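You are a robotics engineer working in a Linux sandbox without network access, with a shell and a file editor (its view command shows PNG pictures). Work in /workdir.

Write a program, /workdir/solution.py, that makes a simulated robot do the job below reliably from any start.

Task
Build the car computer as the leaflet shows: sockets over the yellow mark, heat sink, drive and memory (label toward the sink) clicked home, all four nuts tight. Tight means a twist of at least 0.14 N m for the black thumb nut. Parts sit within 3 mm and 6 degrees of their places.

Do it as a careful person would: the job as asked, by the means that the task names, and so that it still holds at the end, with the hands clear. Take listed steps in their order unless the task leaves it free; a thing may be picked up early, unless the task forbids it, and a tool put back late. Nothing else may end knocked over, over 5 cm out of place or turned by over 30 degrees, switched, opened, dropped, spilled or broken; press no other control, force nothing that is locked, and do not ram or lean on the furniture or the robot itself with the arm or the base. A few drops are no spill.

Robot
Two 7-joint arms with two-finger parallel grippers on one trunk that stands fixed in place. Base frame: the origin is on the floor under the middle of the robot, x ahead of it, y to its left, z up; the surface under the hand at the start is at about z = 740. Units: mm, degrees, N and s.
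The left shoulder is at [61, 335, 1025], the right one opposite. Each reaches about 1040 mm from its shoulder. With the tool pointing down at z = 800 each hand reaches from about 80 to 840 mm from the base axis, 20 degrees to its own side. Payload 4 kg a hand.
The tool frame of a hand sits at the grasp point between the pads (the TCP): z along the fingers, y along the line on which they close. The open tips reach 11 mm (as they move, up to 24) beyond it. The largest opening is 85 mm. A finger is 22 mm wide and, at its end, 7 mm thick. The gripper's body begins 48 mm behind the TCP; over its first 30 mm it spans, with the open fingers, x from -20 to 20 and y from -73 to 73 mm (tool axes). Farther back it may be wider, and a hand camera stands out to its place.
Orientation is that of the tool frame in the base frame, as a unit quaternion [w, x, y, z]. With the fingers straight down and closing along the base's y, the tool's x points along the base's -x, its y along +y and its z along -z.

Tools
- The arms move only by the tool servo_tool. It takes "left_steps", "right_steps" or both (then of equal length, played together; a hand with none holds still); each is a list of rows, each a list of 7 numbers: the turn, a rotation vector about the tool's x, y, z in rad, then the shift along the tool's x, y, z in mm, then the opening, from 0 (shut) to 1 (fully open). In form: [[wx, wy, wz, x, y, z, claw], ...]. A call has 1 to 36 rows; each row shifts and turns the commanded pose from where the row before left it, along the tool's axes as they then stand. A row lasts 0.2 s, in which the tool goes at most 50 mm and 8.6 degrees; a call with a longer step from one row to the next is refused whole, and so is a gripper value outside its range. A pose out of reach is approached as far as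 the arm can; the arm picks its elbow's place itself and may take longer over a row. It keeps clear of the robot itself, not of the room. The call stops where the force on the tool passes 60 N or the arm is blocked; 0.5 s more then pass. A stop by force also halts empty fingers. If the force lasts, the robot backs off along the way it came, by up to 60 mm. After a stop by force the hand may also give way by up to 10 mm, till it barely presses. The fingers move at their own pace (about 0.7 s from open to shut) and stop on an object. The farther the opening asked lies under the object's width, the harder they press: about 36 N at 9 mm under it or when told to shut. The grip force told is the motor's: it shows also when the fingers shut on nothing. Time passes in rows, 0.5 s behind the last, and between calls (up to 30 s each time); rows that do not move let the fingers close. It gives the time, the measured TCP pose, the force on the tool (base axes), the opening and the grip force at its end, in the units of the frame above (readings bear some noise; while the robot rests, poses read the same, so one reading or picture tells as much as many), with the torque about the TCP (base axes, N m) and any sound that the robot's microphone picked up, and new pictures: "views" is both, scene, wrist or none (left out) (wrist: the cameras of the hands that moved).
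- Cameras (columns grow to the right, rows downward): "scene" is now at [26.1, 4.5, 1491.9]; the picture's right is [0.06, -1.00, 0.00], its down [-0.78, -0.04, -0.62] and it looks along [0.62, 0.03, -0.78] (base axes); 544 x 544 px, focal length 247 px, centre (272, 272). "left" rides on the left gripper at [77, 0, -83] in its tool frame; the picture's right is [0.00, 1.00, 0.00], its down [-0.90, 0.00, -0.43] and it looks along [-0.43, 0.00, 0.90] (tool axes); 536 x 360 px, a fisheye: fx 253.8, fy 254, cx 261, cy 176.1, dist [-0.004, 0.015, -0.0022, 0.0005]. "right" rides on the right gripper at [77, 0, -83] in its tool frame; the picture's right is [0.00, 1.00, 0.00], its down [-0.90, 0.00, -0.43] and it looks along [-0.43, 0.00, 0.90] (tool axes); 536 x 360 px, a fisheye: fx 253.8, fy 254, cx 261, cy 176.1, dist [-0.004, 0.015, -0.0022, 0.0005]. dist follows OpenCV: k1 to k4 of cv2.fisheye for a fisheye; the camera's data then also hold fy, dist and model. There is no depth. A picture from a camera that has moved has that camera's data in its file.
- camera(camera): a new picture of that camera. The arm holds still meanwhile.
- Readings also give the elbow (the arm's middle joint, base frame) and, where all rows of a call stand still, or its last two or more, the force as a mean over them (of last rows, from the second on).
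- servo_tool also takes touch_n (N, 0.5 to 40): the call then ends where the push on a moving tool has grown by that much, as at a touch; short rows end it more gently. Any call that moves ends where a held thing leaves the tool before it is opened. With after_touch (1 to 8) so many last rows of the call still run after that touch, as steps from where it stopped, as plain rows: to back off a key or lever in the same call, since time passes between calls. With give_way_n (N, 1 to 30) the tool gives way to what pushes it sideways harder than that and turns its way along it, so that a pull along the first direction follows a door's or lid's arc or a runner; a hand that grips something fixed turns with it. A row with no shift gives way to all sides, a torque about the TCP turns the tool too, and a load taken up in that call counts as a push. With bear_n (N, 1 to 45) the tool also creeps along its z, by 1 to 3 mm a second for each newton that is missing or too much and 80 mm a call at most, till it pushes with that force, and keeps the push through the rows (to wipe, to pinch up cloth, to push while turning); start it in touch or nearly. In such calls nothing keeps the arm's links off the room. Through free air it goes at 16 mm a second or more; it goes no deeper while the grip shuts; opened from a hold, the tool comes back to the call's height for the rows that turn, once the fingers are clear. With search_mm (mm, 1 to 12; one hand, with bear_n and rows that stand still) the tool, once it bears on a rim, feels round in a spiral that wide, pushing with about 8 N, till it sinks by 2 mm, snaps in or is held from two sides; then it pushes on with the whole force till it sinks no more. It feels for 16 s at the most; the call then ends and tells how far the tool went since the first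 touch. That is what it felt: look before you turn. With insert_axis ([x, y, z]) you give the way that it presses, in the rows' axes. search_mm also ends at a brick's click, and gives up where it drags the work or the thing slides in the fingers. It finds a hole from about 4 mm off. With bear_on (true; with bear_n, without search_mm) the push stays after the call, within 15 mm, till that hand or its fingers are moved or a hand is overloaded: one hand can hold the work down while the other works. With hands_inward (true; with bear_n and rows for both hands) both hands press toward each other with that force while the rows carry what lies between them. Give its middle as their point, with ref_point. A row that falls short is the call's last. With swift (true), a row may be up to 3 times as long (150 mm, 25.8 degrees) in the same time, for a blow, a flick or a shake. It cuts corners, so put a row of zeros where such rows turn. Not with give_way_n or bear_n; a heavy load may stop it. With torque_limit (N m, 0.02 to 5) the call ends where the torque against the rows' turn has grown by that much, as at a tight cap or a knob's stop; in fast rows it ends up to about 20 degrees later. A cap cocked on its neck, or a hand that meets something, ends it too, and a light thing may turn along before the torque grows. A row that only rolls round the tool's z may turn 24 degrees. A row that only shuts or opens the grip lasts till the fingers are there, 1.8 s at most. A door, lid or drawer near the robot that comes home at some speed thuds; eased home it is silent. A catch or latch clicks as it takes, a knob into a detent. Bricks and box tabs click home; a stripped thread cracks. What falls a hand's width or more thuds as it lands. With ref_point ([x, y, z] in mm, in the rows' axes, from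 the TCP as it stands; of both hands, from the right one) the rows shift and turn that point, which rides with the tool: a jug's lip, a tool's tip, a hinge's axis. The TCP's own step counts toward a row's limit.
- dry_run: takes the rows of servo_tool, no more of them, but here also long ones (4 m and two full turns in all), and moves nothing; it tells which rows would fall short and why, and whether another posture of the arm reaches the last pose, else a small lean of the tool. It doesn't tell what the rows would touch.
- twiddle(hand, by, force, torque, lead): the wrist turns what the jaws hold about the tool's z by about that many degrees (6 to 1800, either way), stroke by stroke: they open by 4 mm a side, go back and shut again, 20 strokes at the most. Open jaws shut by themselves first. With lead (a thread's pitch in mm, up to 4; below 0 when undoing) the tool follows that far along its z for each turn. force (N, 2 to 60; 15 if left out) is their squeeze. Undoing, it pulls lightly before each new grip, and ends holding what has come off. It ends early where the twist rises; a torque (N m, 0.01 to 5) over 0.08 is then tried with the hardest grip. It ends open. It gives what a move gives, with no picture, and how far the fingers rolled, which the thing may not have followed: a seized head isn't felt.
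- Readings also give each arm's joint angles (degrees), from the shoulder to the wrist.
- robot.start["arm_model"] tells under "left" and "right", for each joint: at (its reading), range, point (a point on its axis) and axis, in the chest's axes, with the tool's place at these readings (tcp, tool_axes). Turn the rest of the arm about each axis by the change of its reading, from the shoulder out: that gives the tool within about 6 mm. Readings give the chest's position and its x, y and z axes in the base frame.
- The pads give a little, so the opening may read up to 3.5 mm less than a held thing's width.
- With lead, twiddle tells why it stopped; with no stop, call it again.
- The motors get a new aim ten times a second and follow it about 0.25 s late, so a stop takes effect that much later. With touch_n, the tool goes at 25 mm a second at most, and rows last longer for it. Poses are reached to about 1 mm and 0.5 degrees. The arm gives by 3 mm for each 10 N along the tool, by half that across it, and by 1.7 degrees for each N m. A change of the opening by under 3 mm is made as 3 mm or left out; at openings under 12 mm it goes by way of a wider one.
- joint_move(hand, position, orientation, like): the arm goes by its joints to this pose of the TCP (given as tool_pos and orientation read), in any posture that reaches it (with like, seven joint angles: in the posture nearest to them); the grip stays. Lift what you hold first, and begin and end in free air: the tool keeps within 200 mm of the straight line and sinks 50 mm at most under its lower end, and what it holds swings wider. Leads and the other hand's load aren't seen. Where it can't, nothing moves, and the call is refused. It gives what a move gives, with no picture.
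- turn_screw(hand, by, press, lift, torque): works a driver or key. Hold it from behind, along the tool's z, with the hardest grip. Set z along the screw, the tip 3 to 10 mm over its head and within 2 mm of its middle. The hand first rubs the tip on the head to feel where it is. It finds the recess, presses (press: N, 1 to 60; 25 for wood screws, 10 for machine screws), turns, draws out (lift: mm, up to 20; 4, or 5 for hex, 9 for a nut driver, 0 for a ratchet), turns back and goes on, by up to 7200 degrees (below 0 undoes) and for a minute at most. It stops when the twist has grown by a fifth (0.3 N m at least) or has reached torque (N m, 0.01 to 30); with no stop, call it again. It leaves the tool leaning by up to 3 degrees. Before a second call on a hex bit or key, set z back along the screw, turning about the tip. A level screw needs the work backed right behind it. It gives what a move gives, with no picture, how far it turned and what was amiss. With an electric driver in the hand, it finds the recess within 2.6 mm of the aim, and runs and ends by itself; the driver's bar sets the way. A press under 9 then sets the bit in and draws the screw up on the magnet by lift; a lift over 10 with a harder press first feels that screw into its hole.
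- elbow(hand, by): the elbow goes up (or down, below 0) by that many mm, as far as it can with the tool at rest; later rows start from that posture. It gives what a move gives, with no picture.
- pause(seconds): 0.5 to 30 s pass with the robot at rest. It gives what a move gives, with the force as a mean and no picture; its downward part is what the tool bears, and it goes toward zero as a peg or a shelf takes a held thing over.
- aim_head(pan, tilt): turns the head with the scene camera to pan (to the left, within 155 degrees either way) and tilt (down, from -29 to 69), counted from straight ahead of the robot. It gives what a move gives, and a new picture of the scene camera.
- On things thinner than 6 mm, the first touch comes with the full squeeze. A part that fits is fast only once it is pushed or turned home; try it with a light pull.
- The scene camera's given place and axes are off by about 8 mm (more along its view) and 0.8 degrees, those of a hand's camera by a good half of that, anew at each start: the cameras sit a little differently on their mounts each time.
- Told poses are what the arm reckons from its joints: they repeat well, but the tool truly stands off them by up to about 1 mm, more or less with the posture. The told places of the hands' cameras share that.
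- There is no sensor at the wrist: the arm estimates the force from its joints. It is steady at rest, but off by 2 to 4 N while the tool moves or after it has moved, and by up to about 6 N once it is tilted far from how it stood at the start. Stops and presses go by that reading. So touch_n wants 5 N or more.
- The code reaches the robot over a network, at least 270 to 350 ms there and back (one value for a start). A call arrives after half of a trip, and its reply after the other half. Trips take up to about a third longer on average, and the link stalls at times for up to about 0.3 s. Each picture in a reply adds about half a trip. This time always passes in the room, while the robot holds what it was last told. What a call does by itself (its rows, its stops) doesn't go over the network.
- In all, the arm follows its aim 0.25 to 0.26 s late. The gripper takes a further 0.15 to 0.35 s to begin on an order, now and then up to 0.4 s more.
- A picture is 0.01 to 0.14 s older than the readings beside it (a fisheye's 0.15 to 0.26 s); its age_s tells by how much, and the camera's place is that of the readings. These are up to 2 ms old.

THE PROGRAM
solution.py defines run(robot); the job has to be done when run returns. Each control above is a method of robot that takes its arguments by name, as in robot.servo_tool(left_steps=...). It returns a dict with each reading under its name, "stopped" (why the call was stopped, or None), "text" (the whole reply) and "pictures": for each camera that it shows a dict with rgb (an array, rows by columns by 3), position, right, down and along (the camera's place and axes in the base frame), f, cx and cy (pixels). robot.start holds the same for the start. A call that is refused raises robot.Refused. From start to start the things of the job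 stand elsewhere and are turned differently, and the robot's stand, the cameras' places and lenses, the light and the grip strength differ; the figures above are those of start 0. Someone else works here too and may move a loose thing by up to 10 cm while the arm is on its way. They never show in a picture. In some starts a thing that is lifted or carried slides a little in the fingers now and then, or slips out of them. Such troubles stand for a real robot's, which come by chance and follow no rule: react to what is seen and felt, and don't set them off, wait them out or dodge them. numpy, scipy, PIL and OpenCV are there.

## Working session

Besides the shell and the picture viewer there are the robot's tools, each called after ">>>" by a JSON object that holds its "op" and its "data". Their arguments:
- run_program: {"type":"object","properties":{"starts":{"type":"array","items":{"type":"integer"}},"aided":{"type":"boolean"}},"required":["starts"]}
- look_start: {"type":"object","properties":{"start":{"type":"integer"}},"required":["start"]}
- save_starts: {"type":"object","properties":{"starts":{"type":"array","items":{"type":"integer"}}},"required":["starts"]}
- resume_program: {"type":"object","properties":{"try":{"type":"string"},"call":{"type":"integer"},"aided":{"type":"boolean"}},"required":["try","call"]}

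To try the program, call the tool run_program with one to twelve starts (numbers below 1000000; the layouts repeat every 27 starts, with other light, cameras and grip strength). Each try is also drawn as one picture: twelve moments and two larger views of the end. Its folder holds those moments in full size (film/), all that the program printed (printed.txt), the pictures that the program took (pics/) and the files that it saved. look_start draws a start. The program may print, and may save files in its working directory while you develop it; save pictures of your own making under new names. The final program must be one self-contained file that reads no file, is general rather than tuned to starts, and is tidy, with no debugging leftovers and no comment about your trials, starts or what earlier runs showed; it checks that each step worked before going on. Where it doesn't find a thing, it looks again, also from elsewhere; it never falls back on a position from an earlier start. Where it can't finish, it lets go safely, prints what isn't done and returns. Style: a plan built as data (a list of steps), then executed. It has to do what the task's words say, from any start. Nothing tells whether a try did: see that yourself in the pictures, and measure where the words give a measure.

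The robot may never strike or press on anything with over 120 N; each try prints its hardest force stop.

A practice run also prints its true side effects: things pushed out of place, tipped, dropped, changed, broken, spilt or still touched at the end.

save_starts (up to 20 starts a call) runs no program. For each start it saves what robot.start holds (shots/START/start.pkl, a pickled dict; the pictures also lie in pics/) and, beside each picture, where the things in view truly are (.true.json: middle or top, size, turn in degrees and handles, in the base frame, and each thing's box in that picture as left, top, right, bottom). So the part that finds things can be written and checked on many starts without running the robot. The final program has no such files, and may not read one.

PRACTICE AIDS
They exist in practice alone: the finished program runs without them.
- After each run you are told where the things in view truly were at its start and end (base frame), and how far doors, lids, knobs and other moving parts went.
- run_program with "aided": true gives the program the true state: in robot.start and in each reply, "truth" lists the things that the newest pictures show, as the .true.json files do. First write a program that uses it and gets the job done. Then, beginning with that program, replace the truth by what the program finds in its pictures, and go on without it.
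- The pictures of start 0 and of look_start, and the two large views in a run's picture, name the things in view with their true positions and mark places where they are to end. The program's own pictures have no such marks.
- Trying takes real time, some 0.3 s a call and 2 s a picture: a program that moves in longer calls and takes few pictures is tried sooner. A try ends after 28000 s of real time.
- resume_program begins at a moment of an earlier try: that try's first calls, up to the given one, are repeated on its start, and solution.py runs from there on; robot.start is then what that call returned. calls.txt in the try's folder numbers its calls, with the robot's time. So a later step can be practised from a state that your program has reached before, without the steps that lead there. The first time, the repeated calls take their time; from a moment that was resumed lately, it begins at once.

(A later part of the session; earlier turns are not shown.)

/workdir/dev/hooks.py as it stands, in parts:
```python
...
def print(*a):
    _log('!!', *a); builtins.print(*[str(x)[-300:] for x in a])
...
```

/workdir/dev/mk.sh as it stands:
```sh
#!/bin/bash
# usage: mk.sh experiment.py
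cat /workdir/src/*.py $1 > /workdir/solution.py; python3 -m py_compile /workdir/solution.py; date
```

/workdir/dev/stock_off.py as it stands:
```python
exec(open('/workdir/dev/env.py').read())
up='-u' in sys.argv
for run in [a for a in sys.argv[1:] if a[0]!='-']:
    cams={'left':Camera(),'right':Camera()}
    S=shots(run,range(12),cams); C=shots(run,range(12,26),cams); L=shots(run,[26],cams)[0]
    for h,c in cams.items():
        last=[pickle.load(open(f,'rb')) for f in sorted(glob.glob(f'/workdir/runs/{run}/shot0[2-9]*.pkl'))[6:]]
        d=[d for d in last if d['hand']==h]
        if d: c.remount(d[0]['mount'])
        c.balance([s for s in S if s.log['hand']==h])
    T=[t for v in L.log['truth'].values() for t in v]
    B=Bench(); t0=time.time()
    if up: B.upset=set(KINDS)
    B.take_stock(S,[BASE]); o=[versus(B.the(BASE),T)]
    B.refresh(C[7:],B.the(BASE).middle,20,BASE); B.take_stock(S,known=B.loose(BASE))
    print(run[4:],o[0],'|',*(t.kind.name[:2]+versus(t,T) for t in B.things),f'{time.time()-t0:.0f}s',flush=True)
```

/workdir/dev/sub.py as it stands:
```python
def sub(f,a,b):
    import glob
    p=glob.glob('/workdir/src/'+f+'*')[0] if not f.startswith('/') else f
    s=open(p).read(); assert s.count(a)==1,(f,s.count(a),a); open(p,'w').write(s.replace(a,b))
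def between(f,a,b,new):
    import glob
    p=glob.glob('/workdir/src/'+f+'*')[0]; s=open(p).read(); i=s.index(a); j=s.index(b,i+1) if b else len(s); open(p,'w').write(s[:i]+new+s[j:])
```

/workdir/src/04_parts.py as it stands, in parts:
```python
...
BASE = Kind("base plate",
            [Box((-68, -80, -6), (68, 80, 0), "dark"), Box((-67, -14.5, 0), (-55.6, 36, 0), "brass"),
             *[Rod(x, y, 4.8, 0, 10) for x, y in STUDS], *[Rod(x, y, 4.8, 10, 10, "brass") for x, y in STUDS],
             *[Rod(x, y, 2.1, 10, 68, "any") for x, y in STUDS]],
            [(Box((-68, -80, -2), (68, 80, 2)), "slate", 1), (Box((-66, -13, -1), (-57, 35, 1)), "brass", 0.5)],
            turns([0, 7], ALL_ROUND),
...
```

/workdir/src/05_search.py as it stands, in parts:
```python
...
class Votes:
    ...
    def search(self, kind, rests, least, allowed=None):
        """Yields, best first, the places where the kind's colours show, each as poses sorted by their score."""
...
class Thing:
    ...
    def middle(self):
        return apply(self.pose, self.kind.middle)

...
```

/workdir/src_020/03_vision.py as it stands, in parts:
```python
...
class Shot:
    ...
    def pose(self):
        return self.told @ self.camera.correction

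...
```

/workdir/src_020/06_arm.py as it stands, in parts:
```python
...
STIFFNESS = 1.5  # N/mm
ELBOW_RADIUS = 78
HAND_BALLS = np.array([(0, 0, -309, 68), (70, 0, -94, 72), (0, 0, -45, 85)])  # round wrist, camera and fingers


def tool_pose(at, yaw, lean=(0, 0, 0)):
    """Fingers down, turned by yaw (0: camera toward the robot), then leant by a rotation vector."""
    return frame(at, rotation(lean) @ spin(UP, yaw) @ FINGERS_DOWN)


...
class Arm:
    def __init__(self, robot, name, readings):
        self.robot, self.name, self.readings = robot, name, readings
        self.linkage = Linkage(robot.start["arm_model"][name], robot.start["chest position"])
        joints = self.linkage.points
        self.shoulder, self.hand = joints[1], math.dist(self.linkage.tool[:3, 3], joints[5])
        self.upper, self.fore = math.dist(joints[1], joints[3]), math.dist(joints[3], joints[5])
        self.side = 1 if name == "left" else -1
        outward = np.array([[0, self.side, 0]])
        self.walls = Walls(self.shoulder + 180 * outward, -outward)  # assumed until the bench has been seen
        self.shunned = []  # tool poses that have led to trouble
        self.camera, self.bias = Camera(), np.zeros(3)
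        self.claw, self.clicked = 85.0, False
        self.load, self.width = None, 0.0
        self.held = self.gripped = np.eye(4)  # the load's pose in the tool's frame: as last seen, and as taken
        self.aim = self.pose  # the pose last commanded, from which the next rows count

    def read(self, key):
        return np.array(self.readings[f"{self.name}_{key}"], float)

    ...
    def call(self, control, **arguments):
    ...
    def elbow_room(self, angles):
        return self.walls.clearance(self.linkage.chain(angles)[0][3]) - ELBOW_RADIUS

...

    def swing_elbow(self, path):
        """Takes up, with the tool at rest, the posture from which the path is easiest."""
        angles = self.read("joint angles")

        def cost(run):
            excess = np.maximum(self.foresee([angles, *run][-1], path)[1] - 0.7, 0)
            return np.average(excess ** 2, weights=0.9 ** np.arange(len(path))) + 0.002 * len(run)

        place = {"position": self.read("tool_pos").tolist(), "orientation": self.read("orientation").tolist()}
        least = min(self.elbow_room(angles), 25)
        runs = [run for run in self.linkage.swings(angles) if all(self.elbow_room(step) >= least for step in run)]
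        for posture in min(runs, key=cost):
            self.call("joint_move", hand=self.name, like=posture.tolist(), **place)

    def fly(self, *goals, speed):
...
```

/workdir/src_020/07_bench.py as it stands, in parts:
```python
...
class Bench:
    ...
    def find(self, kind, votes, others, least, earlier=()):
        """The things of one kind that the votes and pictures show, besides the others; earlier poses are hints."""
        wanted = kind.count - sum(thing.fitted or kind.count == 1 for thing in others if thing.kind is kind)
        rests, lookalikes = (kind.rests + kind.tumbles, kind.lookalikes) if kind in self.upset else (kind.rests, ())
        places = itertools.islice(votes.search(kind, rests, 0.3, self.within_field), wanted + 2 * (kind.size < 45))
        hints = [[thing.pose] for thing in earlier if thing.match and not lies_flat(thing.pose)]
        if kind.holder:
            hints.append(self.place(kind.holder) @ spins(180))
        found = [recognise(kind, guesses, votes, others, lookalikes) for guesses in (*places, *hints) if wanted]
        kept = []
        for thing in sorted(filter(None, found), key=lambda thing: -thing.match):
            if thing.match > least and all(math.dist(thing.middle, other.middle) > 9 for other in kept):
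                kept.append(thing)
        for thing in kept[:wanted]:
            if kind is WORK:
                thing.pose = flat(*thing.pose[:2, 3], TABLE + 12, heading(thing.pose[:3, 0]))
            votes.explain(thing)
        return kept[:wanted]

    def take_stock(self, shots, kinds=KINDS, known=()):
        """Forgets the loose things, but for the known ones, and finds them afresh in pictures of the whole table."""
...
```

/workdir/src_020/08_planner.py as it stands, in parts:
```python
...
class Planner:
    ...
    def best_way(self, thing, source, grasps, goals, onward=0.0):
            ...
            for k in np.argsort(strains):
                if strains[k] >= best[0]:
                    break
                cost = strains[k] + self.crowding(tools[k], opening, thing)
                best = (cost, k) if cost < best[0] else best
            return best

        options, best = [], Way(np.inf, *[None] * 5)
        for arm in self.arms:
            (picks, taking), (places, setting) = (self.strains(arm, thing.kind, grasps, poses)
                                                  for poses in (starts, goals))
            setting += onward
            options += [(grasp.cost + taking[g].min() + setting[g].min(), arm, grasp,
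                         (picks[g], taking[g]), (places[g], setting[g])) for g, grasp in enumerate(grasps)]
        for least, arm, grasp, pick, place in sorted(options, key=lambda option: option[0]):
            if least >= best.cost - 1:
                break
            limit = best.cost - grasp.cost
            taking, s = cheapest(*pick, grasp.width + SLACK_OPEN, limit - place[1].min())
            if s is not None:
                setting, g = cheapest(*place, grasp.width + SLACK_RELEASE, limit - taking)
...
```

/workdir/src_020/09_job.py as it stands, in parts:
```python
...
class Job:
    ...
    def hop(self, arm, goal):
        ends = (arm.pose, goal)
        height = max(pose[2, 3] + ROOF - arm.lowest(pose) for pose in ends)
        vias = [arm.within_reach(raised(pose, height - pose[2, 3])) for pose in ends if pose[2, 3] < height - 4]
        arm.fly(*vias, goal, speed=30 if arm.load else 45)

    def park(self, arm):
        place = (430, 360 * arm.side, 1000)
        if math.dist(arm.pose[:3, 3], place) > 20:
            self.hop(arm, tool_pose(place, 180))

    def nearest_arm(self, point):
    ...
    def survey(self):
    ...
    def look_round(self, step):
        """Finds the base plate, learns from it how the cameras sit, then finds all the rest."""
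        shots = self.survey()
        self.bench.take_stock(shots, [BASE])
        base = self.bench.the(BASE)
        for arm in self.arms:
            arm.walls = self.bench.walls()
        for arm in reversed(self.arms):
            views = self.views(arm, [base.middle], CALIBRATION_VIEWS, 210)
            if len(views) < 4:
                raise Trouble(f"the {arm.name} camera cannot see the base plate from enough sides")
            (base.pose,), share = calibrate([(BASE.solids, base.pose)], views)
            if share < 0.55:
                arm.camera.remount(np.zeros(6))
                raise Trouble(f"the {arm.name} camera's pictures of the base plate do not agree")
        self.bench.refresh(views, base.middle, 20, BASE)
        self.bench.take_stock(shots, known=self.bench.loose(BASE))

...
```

View /workdir/v/a.png

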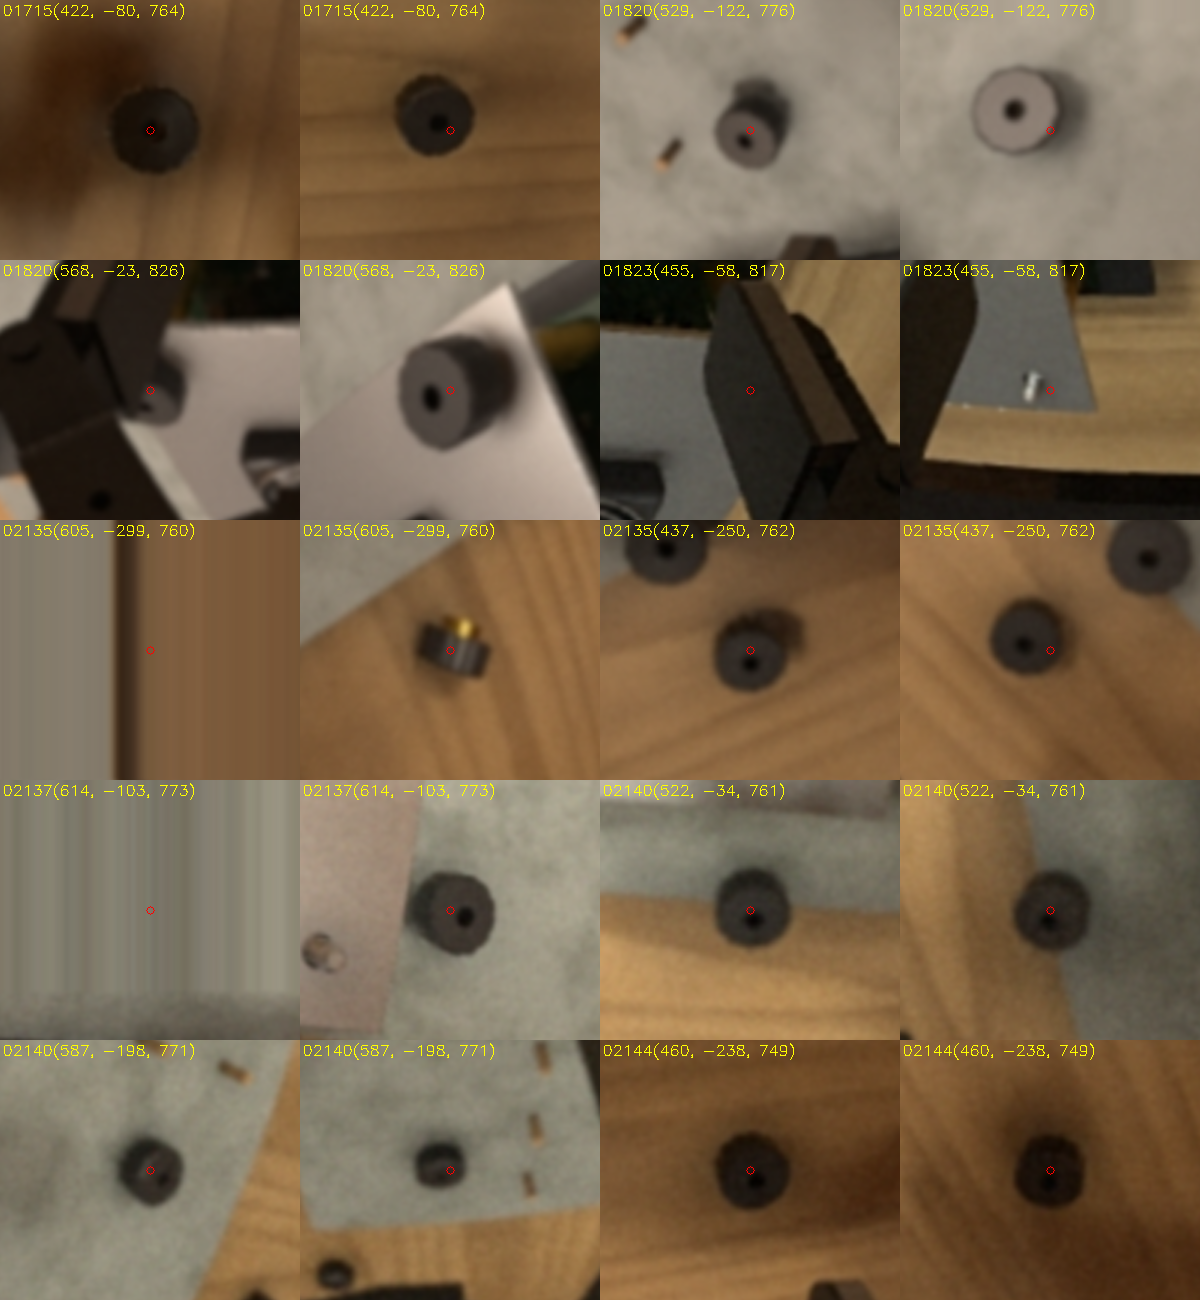

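```bash
cd /workdir; cat > /tmp/e2.py <<'E'
exec(open('/workdir/dev/sub.py').read())
sub('07','wanted + 2 * (kind.size < 45))','wanted + 4 * (kind.size < 45))')
sub('07','''        kept = []
        for thing in sorted(filter(None, found), key=lambda thing: -thing.match):
            if thing.match > least and all(math.dist(thing.middle, other.middle) > 9 for other in kept):
                kept.append(thing)
''','''        kept, alike = [], [other for other in others if other.kind is kind]
        for thing in sorted(filter(None, found), key=lambda thing: -thing.match):
            apart = all(math.dist(thing.middle[:2], other.middle[:2]) > 11.5 for other in kept + alike)
            if thing.match > least and apart:
                kept.append(thing)
''')
sub('09','''    def park(self, arm):
        place = (430, 360 * arm.side, 1000)
        if math.dist(arm.pose[:3, 3], place) > 20:
            self.hop(arm, tool_pose(place, 180))
''','''    def park(self, arm):
        if math.dist(arm.pose[:3, 3], arm.rest[:3, 3]) > 20:
            self.hop(arm, arm.rest)
''')
sub('09','''        shots = self.survey()
        self.bench.take_stock(shots, [BASE])
''','''        for arm in self.arms:
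            arm.untwist()
        shots = self.survey()
        self.bench.take_stock(shots, [BASE])
''')
sub('06','''        self.shunned = []''','''        self.rest = tool_pose((430, 360 * self.side, 1000), 180)
        self.shunned = []''')
sub('06','''    def swing_elbow(self, path):''','''    def take_posture(self, angles, tool):
        x, y, z, w = Rotation.from_matrix(tool[:3, :3]).as_quat().tolist()
        self.call("joint_move", hand=self.name, like=np.array(angles, float).tolist(),
                  position=(tool[:3, 3] - self.bias).tolist(), orientation=[w, x, y, z])

    def untwist(self):
        """Where the shoulder or the wrist stands turned over, goes by the joints to rest in the usual posture."""
        angles = self.read("joint angles")
        if abs(angles[0]) > 80 or angles[5] < 0:
            self.take_posture(USUAL_POSTURE, self.rest)

    def swing_elbow(self, path):''')
sub('06','''        place = {"position": self.read("tool_pos").tolist(), "orientation": self.read("orientation").tolist()}
        least = min(self.elbow_room(angles), 25)
''','''        tool, least = self.pose, min(self.elbow_room(angles), 25)
''')
sub('06','''            self.call("joint_move", hand=self.name, like=posture.tolist(), **place)
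''','''            self.take_posture(posture, tool)
''')
sub('06','''ELBOW_RADIUS = 78
''','''ELBOW_RADIUS = 78
USUAL_POSTURE = (0, 10, 0, 100, 0, 70, 0)  # elbow up, all the rolling joints amid their ranges
''')
E
python3 /tmp/e2.py; (python3 dev/stock_off.py 021_start31 021_start35 021_start36 021_start37 021_start40 018_start5 018_start20 > /tmp/s1.txt &  python3 dev/stock_off.py 021_start44 021_start46 021_start49 021_start53 018_start23 018_start1 018_start3 > /tmp/s2.txt; wait); cat /tmp/s[12].txt
```

```text
start31 1.25[1,0,-2] | wo1.21[1,1,-1] ba1.36[1,-1,-1] ma1.17[1,-1,-0] he1.01[-1,-0,-1] to1.21[1,1,-1] fl1.14[1,-1,-1] me0.86[0,0,-2] sp1.15(462,-220) sp1.12[1,1,0] sp1.06[1,-0,-0] sp1.03[2,0,0] th1.38[1,1,-0] th1.33[1,1,1] th1.26[0,0,-1] th1.12(540,-389) 40s
start35 1.19[1,-1,-1] | wo0.98[0,1,-1] ba1.39[0,-1,-2] ma1.22[1,-1,-2] he1.18[1,-2,-2] to1.22[0,1,-2] fl1.09[1,-1,-2] me0.92[1,-2,-2] sp1.09[1,1,1] sp1.04[1,-1,0] sp0.86[1,-1,0] sp0.82[1,1,1] th1.33[0,1,-0] th1.30[1,1,-0] th1.30(612,-304) th1.14[1,1,-0] 37s
start36 1.21[0,0,-1] | wo1.21[1,1,-1] ba1.40[1,-0,-1] ma1.14[2,-0,-1] he1.14[1,-0,-1 T17/18] to1.27[0,2,-2] fl0.94[1,-0,0] me0.96[2,1,1] sp1.35[1,1,-2 T90/90] sp1.31[0,1,-1] sp1.25[0,1,-0] sp0.86[1,-0,1] th1.36[0,1,-1] th1.28[0,1,-1] th1.18[1,1,1] th1.12[1,1,-0] 38s
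start37 1.28[0,0,-1] | wo1.28[0,-0,-1] ba1.45[-0,-0,-1] ma1.37[0,0,-1] he1.07[-0,-1,-1] to1.17[1,0,-2] fl0.83[-1,-1,-2] me1.00[-1,-0,-2] sp1.24[1,0,1] sp1.24[1,0,0] sp1.19[1,0,0] sp1.06[1,-0,1] th1.37[1,0,-1] th1.34[1,-0,1] th1.33[1,-0,1 T178/180] th1.25(558,-251) 33s
start40 1.15[-2,1,-2] | wo0.93[-2,-1,-1] ba1.38[-1,1,-1] ma1.10[1,1,-1] he1.00[-1,2,0 T21/17 y2] to1.12[-0,0,-1] fl0.91[0,3,0] me0.61[1,2,2] sp0.99[-2,0,-0] sp0.97(525,-192) sp0.95[-0,-1,-0 T90/90] sp0.90[-1,1,1] th1.40(523,-339) th1.20[-0,0,0 T9/0] th1.14(583,-210) th1.14[-1,-0,-1] 37s
start5 1.19[1,-0,-1] | wo1.07[1,0,-1] ba1.40[0,-1,-1] ma1.29[1,-0,-2] he1.08[-0,-1,-2 T14/14] to1.10[2,1,-2] fl0.93[0,-1,-2] me0.95[0,-1,-1] sp1.24[1,1,-1] sp1.19[2,1,-1] sp1.08[1,1,-1] sp0.89[1,1,0] th1.32[2,1,-1] th1.23[1,-1,4 T178/180] th1.19[1,1,0] th1.13[2,1,-1] 39s
start20 0.75[-1,0,-2 T8/8] | wo0.90[-2,-1,-1] ba1.03[-1,-0,-1 T8/8] ma1.17[-0,-1,-1] he1.03[-0,1,-1] to1.23[0,0,-1] fl0.79[-1,-0,0] me1.00[0,1,1] sp1.26[1,0,0] sp1.20[0,0,-0] sp1.01[1,0,0] sp0.94[-0,1,1] th1.37[1,0,0] th1.37[1,-0,-0] th1.26[0,0,-0] th1.19[1,-0,-1 T90/90] 33s
start44 1.24[-1,0,-0] | wo1.19[-1,-0,-1] ba1.42[-1,0,1] ma1.30[0,0,1] he1.07[-0,1,-1] to1.12[0,-0,-1] fl1.05[-0,0,1] me0.94[-1,0,0] sp1.24[1,0,1] sp1.13[-0,-0,0 T90/90] sp1.11[-0,0,1] sp1.07[0,-0,-0] th1.28[-0,-0,1] th1.26[0,0,-0] th1.24[0,-0,0] th1.15[0,-1,0] 36s
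start46 1.22[-1,0,-2] | wo0.93[-1,-1,-1] ba1.40[-1,0,-1] ma1.14[0,0,-1] he0.99[-2,-1,-3] to1.13[0,-1,-2] fl0.85[-1,1,-1] me0.99[0,1,0] sp1.18[-0,-1,-0] sp1.10[-0,-1,0] sp0.78[-1,0,1] sp0.73[-1,0,0] th1.34[-0,-1,-0] th1.18[-1,-1,-1] th1.12[-0,-1,-0] th1.05[-0,-1,-0] 43s
start49 1.05[-3,0,-3] | wo0.76[-4,0,-1] ba1.37[-2,1,-0] ma1.02[-3,-0,-1] he1.03[-2,0,-0 y-2] to0.91[0,1,-2] fl0.80[-3,2,-0 y-4] sp1.01(490,-227) sp0.91[-4,0,0] sp0.87[0,-0,-0] sp0.71[-1,-0,0] th1.11(496,-377) th1.00[-0,1,-0] th0.99(482,-298) th0.96[-0,0,-0] 40s
start53 1.30[-0,0,-1] | wo1.02[0,0,-1] ba1.41[0,-1,-1] ma1.23[1,-1,-1] he1.05[1,-0,-1 T14/14] to1.21[0,0,-1] fl1.04[0,-0,0 y3] me0.76[1,0,1] sp1.27[0,0,-0] sp1.27[0,0,0] sp1.21[0,0,-0] sp1.19[-0,0,-1 T90/90] th1.36[0,0,0] th1.33[0,0,0] th1.31[-0,0,1] th1.26[0,0,0] 34s
start23 1.31[0,0,-1] | wo1.18[0,1,-1] ba1.41[-1,-0,-1] ma1.22[0,0,-1] he1.04[1,0,-3] to1.07[0,0,-1] fl1.16[-1,-0,0 y-2] me0.86[-1,1,-1] sp1.14[0,1,0] sp1.04[0,1,0] sp0.98[1,1,1] sp0.84[1,0,1] th1.41[0,0,-0] th1.36[0,1,1] th1.26[1,0,-0] th1.17[1,0,1 T180/180] 41s
start1 1.28[1,-0,-2] | wo1.16[1,-1,-1] ba1.33[-1,-1,-1] ma1.23[-1,-2,-1] he1.20[-0,-0,-2] to1.18[1,-1,-1] fl0.99[-0,-1,-2] me1.05[-0,-1,-2] sp1.31[0,-1,0] sp1.30[0,-1,0] sp1.17[1,-1,-0] sp1.05[1,-1,-0] th1.34[1,-1,0] th1.28[1,-0,-0] th1.22[0,-1,-1] th1.19[1,-1,0 T180/180] 34s
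start3 1.29[-1,-1,-1] | wo1.12[-1,-1,-1] ba1.41[-0,-0,-0] ma1.27[-0,-0,-1] he1.27[-1,-0,1 T19/20] to1.00[1,-0,-2] fl1.02[-1,-0,0] me1.03[-1,-0,0] sp1.18[-1,-1,-1] sp1.14[-1,-1,-0 T90/90] sp1.07[-1,-0,1] sp0.86[1,-0,-1] th1.29[1,-1,0] th1.23[1,-1,-0] th1.05[1,-1,0] th0.91(571,-296) 38s
```

```bash
cd /workdir; for r in 36 49; do grep -B9 -A3 "did not close" runs/021_start$r/log.txt | cut -c1-200; echo; done
```

```text
[277|508]  route way=True final=False cpu 1.0
[277|508]  PICK right spacer cost 71 (595.4,-280.3,745.0 y178.0 t90.3) -> (430.2,92.3,745.9 y150.0 t90.0) lean 0,0 grasp [ -0.  -23.4  35. ]
[279|517]  swing right cpu 0.2 [-11.8  44.6 -29.3  78.8  24.7  66.   21.5] -> [ -2.   41.7 -10.7  79.2  10.8  63.2  31.8]
[280|520]   r servo 10 [ 594.3 -315.   787.6] j[21. 48. 70.] l0 e1303 F [-0.7  0.5  0.2] w24.4 
[281|520]  measure #74 spacer True share 0.87 moved [ 0.4 -0.2 -0.1] 0.6deg -> (595.8,-280.5,744.8 y177.3 t90.3)  vs[1,1,-0 y178.0 T90]
[282|522]   r servo 1 [ 594.4 -314.9  779.5] j[21. 48. 70.] l0 e1299 F [0.  1.5 1. ] w24.4 
[283|523]   r servo 3 touch_n=11 [ 594.5 -315.6  769.7] j[22. 46. 69.] l0 e1295 F [0.8 0.4 2.1] w24.4 
[284|525]   r servo 1 [ 594.4 -315.3  770.9] j[21. 46. 69.] l0 e1295 F [-0.1  0.7  2.8] w0.0 stopped in row 1 (right hand): the held thing left the tool; the commanded pose is now the measured one
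[284|525]      TEXT [-10.1  50.3 -20.   86.9  21.4  46.4  69.1] ["right joints allow a turn about the tool's z of: [300.0, -130.0]"]
[284|525] !! spacer 4: the fingers did not close on the spacer as they should
[284|525]  recover
[285|526]   r servo 1 [ 594.3 -315.4  771.1] j[21. 46. 69.] l0 e1295 F [0.7 0.4 0.7] w10.1 
[286|528]   r servo 6 [ 594.  -315.   811.2] j[20. 51. 70.] l0 e1315 F [0.  0.5 0.2] w10.1 

[428|989] === begin nut 2
[435|1000]  refresh #110,111 cpu 0.4 thumb nut(482.3,-297.6,739.0 y-4.7 t0.1) m1.38 vs[-1,0,-1 y33.0 T0] | loose {'he': 0, 'sp': 0, 'th': 3}
[435|1000]  route way=True final=True cpu 0.0
[435|1000]  PICK right thumb nut cost 6 (482.3,-297.6,739.0 y95.3 t0.1) -> (679.7,-80.6,817.6 y109.8 t0.0) lean 0,0 grasp [ 0.   0.  28.2]
[436|1004]   r servo 10 [ 482.1 -297.6  790. ] j[-10.  34.  10.] l0 e1361 F [-0.1 -1.   0.6] w34.3 
[437|1004]  measure #112 thumb nut True share 0.31 moved [-0.9 -2.   0.1] 0.0deg -> (481.5,-299.7,739.0 y95.3 t0.2)  vs[-13,77,0 y15.0 T0]
[438|1006]   r servo 1 [ 481.  -299.4  782.3] j[-10.  33.  11.] l0 e1358 F [-0.3 -0.9  0.9] w34.3 
[439|1007]   r servo 4 touch_n=11 [ 481.2 -299.4  768.3] j[-11.  30.  11.] l0 e1350 F [-0.7 -0.5  0.9] w34.3 
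[440|1009]   r servo 1 [ 481.2 -299.3  768.5] j[-11.  30.  11.] l0 e1350 F [-0.7 -0.6  0.9] w0.0 
[440|1009] !! nut 2: the fingers did not close on the thumb nut as they should
[440|1009]  recover
[441|1010]   r servo 1 [ 481.2 -299.3  768.5] j[-11.  30.  11.] l0 e1350 F [-0.6 -0.6  0.9] w9.9 
[442|1012]   r servo 6 [ 480.6 -299.1  808.6] j[-10.  36.  10.] l0 e1372 F [ 0.7  0.2 -0.6] w9.9 
```

```bash
cd /workdir; python3 - <<'E'
import glob,re,collections
D=collections.defaultdict(list)
for f in sorted(glob.glob('runs/0*/log.txt')):
    if f<'runs/017': continue
    L=open(f).read().split('\n'); pick=False
    for i,l in enumerate(L):
        if ' PICK ' in l: pick=True
        m=re.search(r'measure #\d+ (.*) (True|False) share ([\d.]+)',l)
        if m and pick:
            pick=False; bad=any('!!' in x and 'slipped' not in x for x in L[i:i+7])
            D[m.group(1)].append((float(m.group(3)),'BAD' if bad else '',f[5:8]+f[14:-8]))
for k,v in D.items(): print(k,len(v),' '.join(f"{a}{b}" for a,b,c in sorted(v)[:14]))
E
```

```text
main board 38 0.57 0.61 0.61 0.61 0.61 0.62 0.63 0.63 0.63 0.63 0.63 0.64 0.64 0.64
heat sink 51 0.0BAD 0.05BAD 0.52 0.55 0.72 0.72 0.73 0.75 0.75 0.75 0.76 0.9 0.92 0.93
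flash drive 65 0.55 0.59 0.6 0.61 0.61 0.61 0.61 0.61 0.62 0.62 0.62 0.63 0.63 0.63
memory card 61 0.03BAD 0.06BAD 0.12BAD 0.23 0.29 0.31 0.31BAD 0.33 0.35 0.36 0.36 0.37 0.38BAD 0.39
spacer 94 0.11BAD 0.34 0.44 0.68 0.71 0.77 0.77 0.8 0.8 0.8 0.81 0.82 0.83 0.84
top plate 22 0.62 0.63 0.68 0.7 0.7 0.71 0.72 0.74 0.75 0.75 0.75 0.75 0.75 0.76
thumb nut 105 0.0BAD 0.24BAD 0.31BAD 0.44 0.45 0.48 0.48 0.52 0.52 0.53 0.53 0.55 0.55 0.56
base plate 14 0.71 0.75 0.75 0.79 0.81 0.82 0.83 0.83 0.83 0.83 0.85 0.85 0.85 0.88
```

```bash
cd /workdir; python3 dev/kin_off.py 52 2>&1 | tail -3; dev/mk.sh dev/hooks.py; df -h /workdir | tail -1; du -sh runs
```

```text
52 room 152 (nut 4) lim 3 j6 24 elbow 1112 rows 2076 swings 4 [] missed [] []
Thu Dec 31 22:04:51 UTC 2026
/dev/vda        252G  6.2G   75G   8% /
4.7G	runs
```

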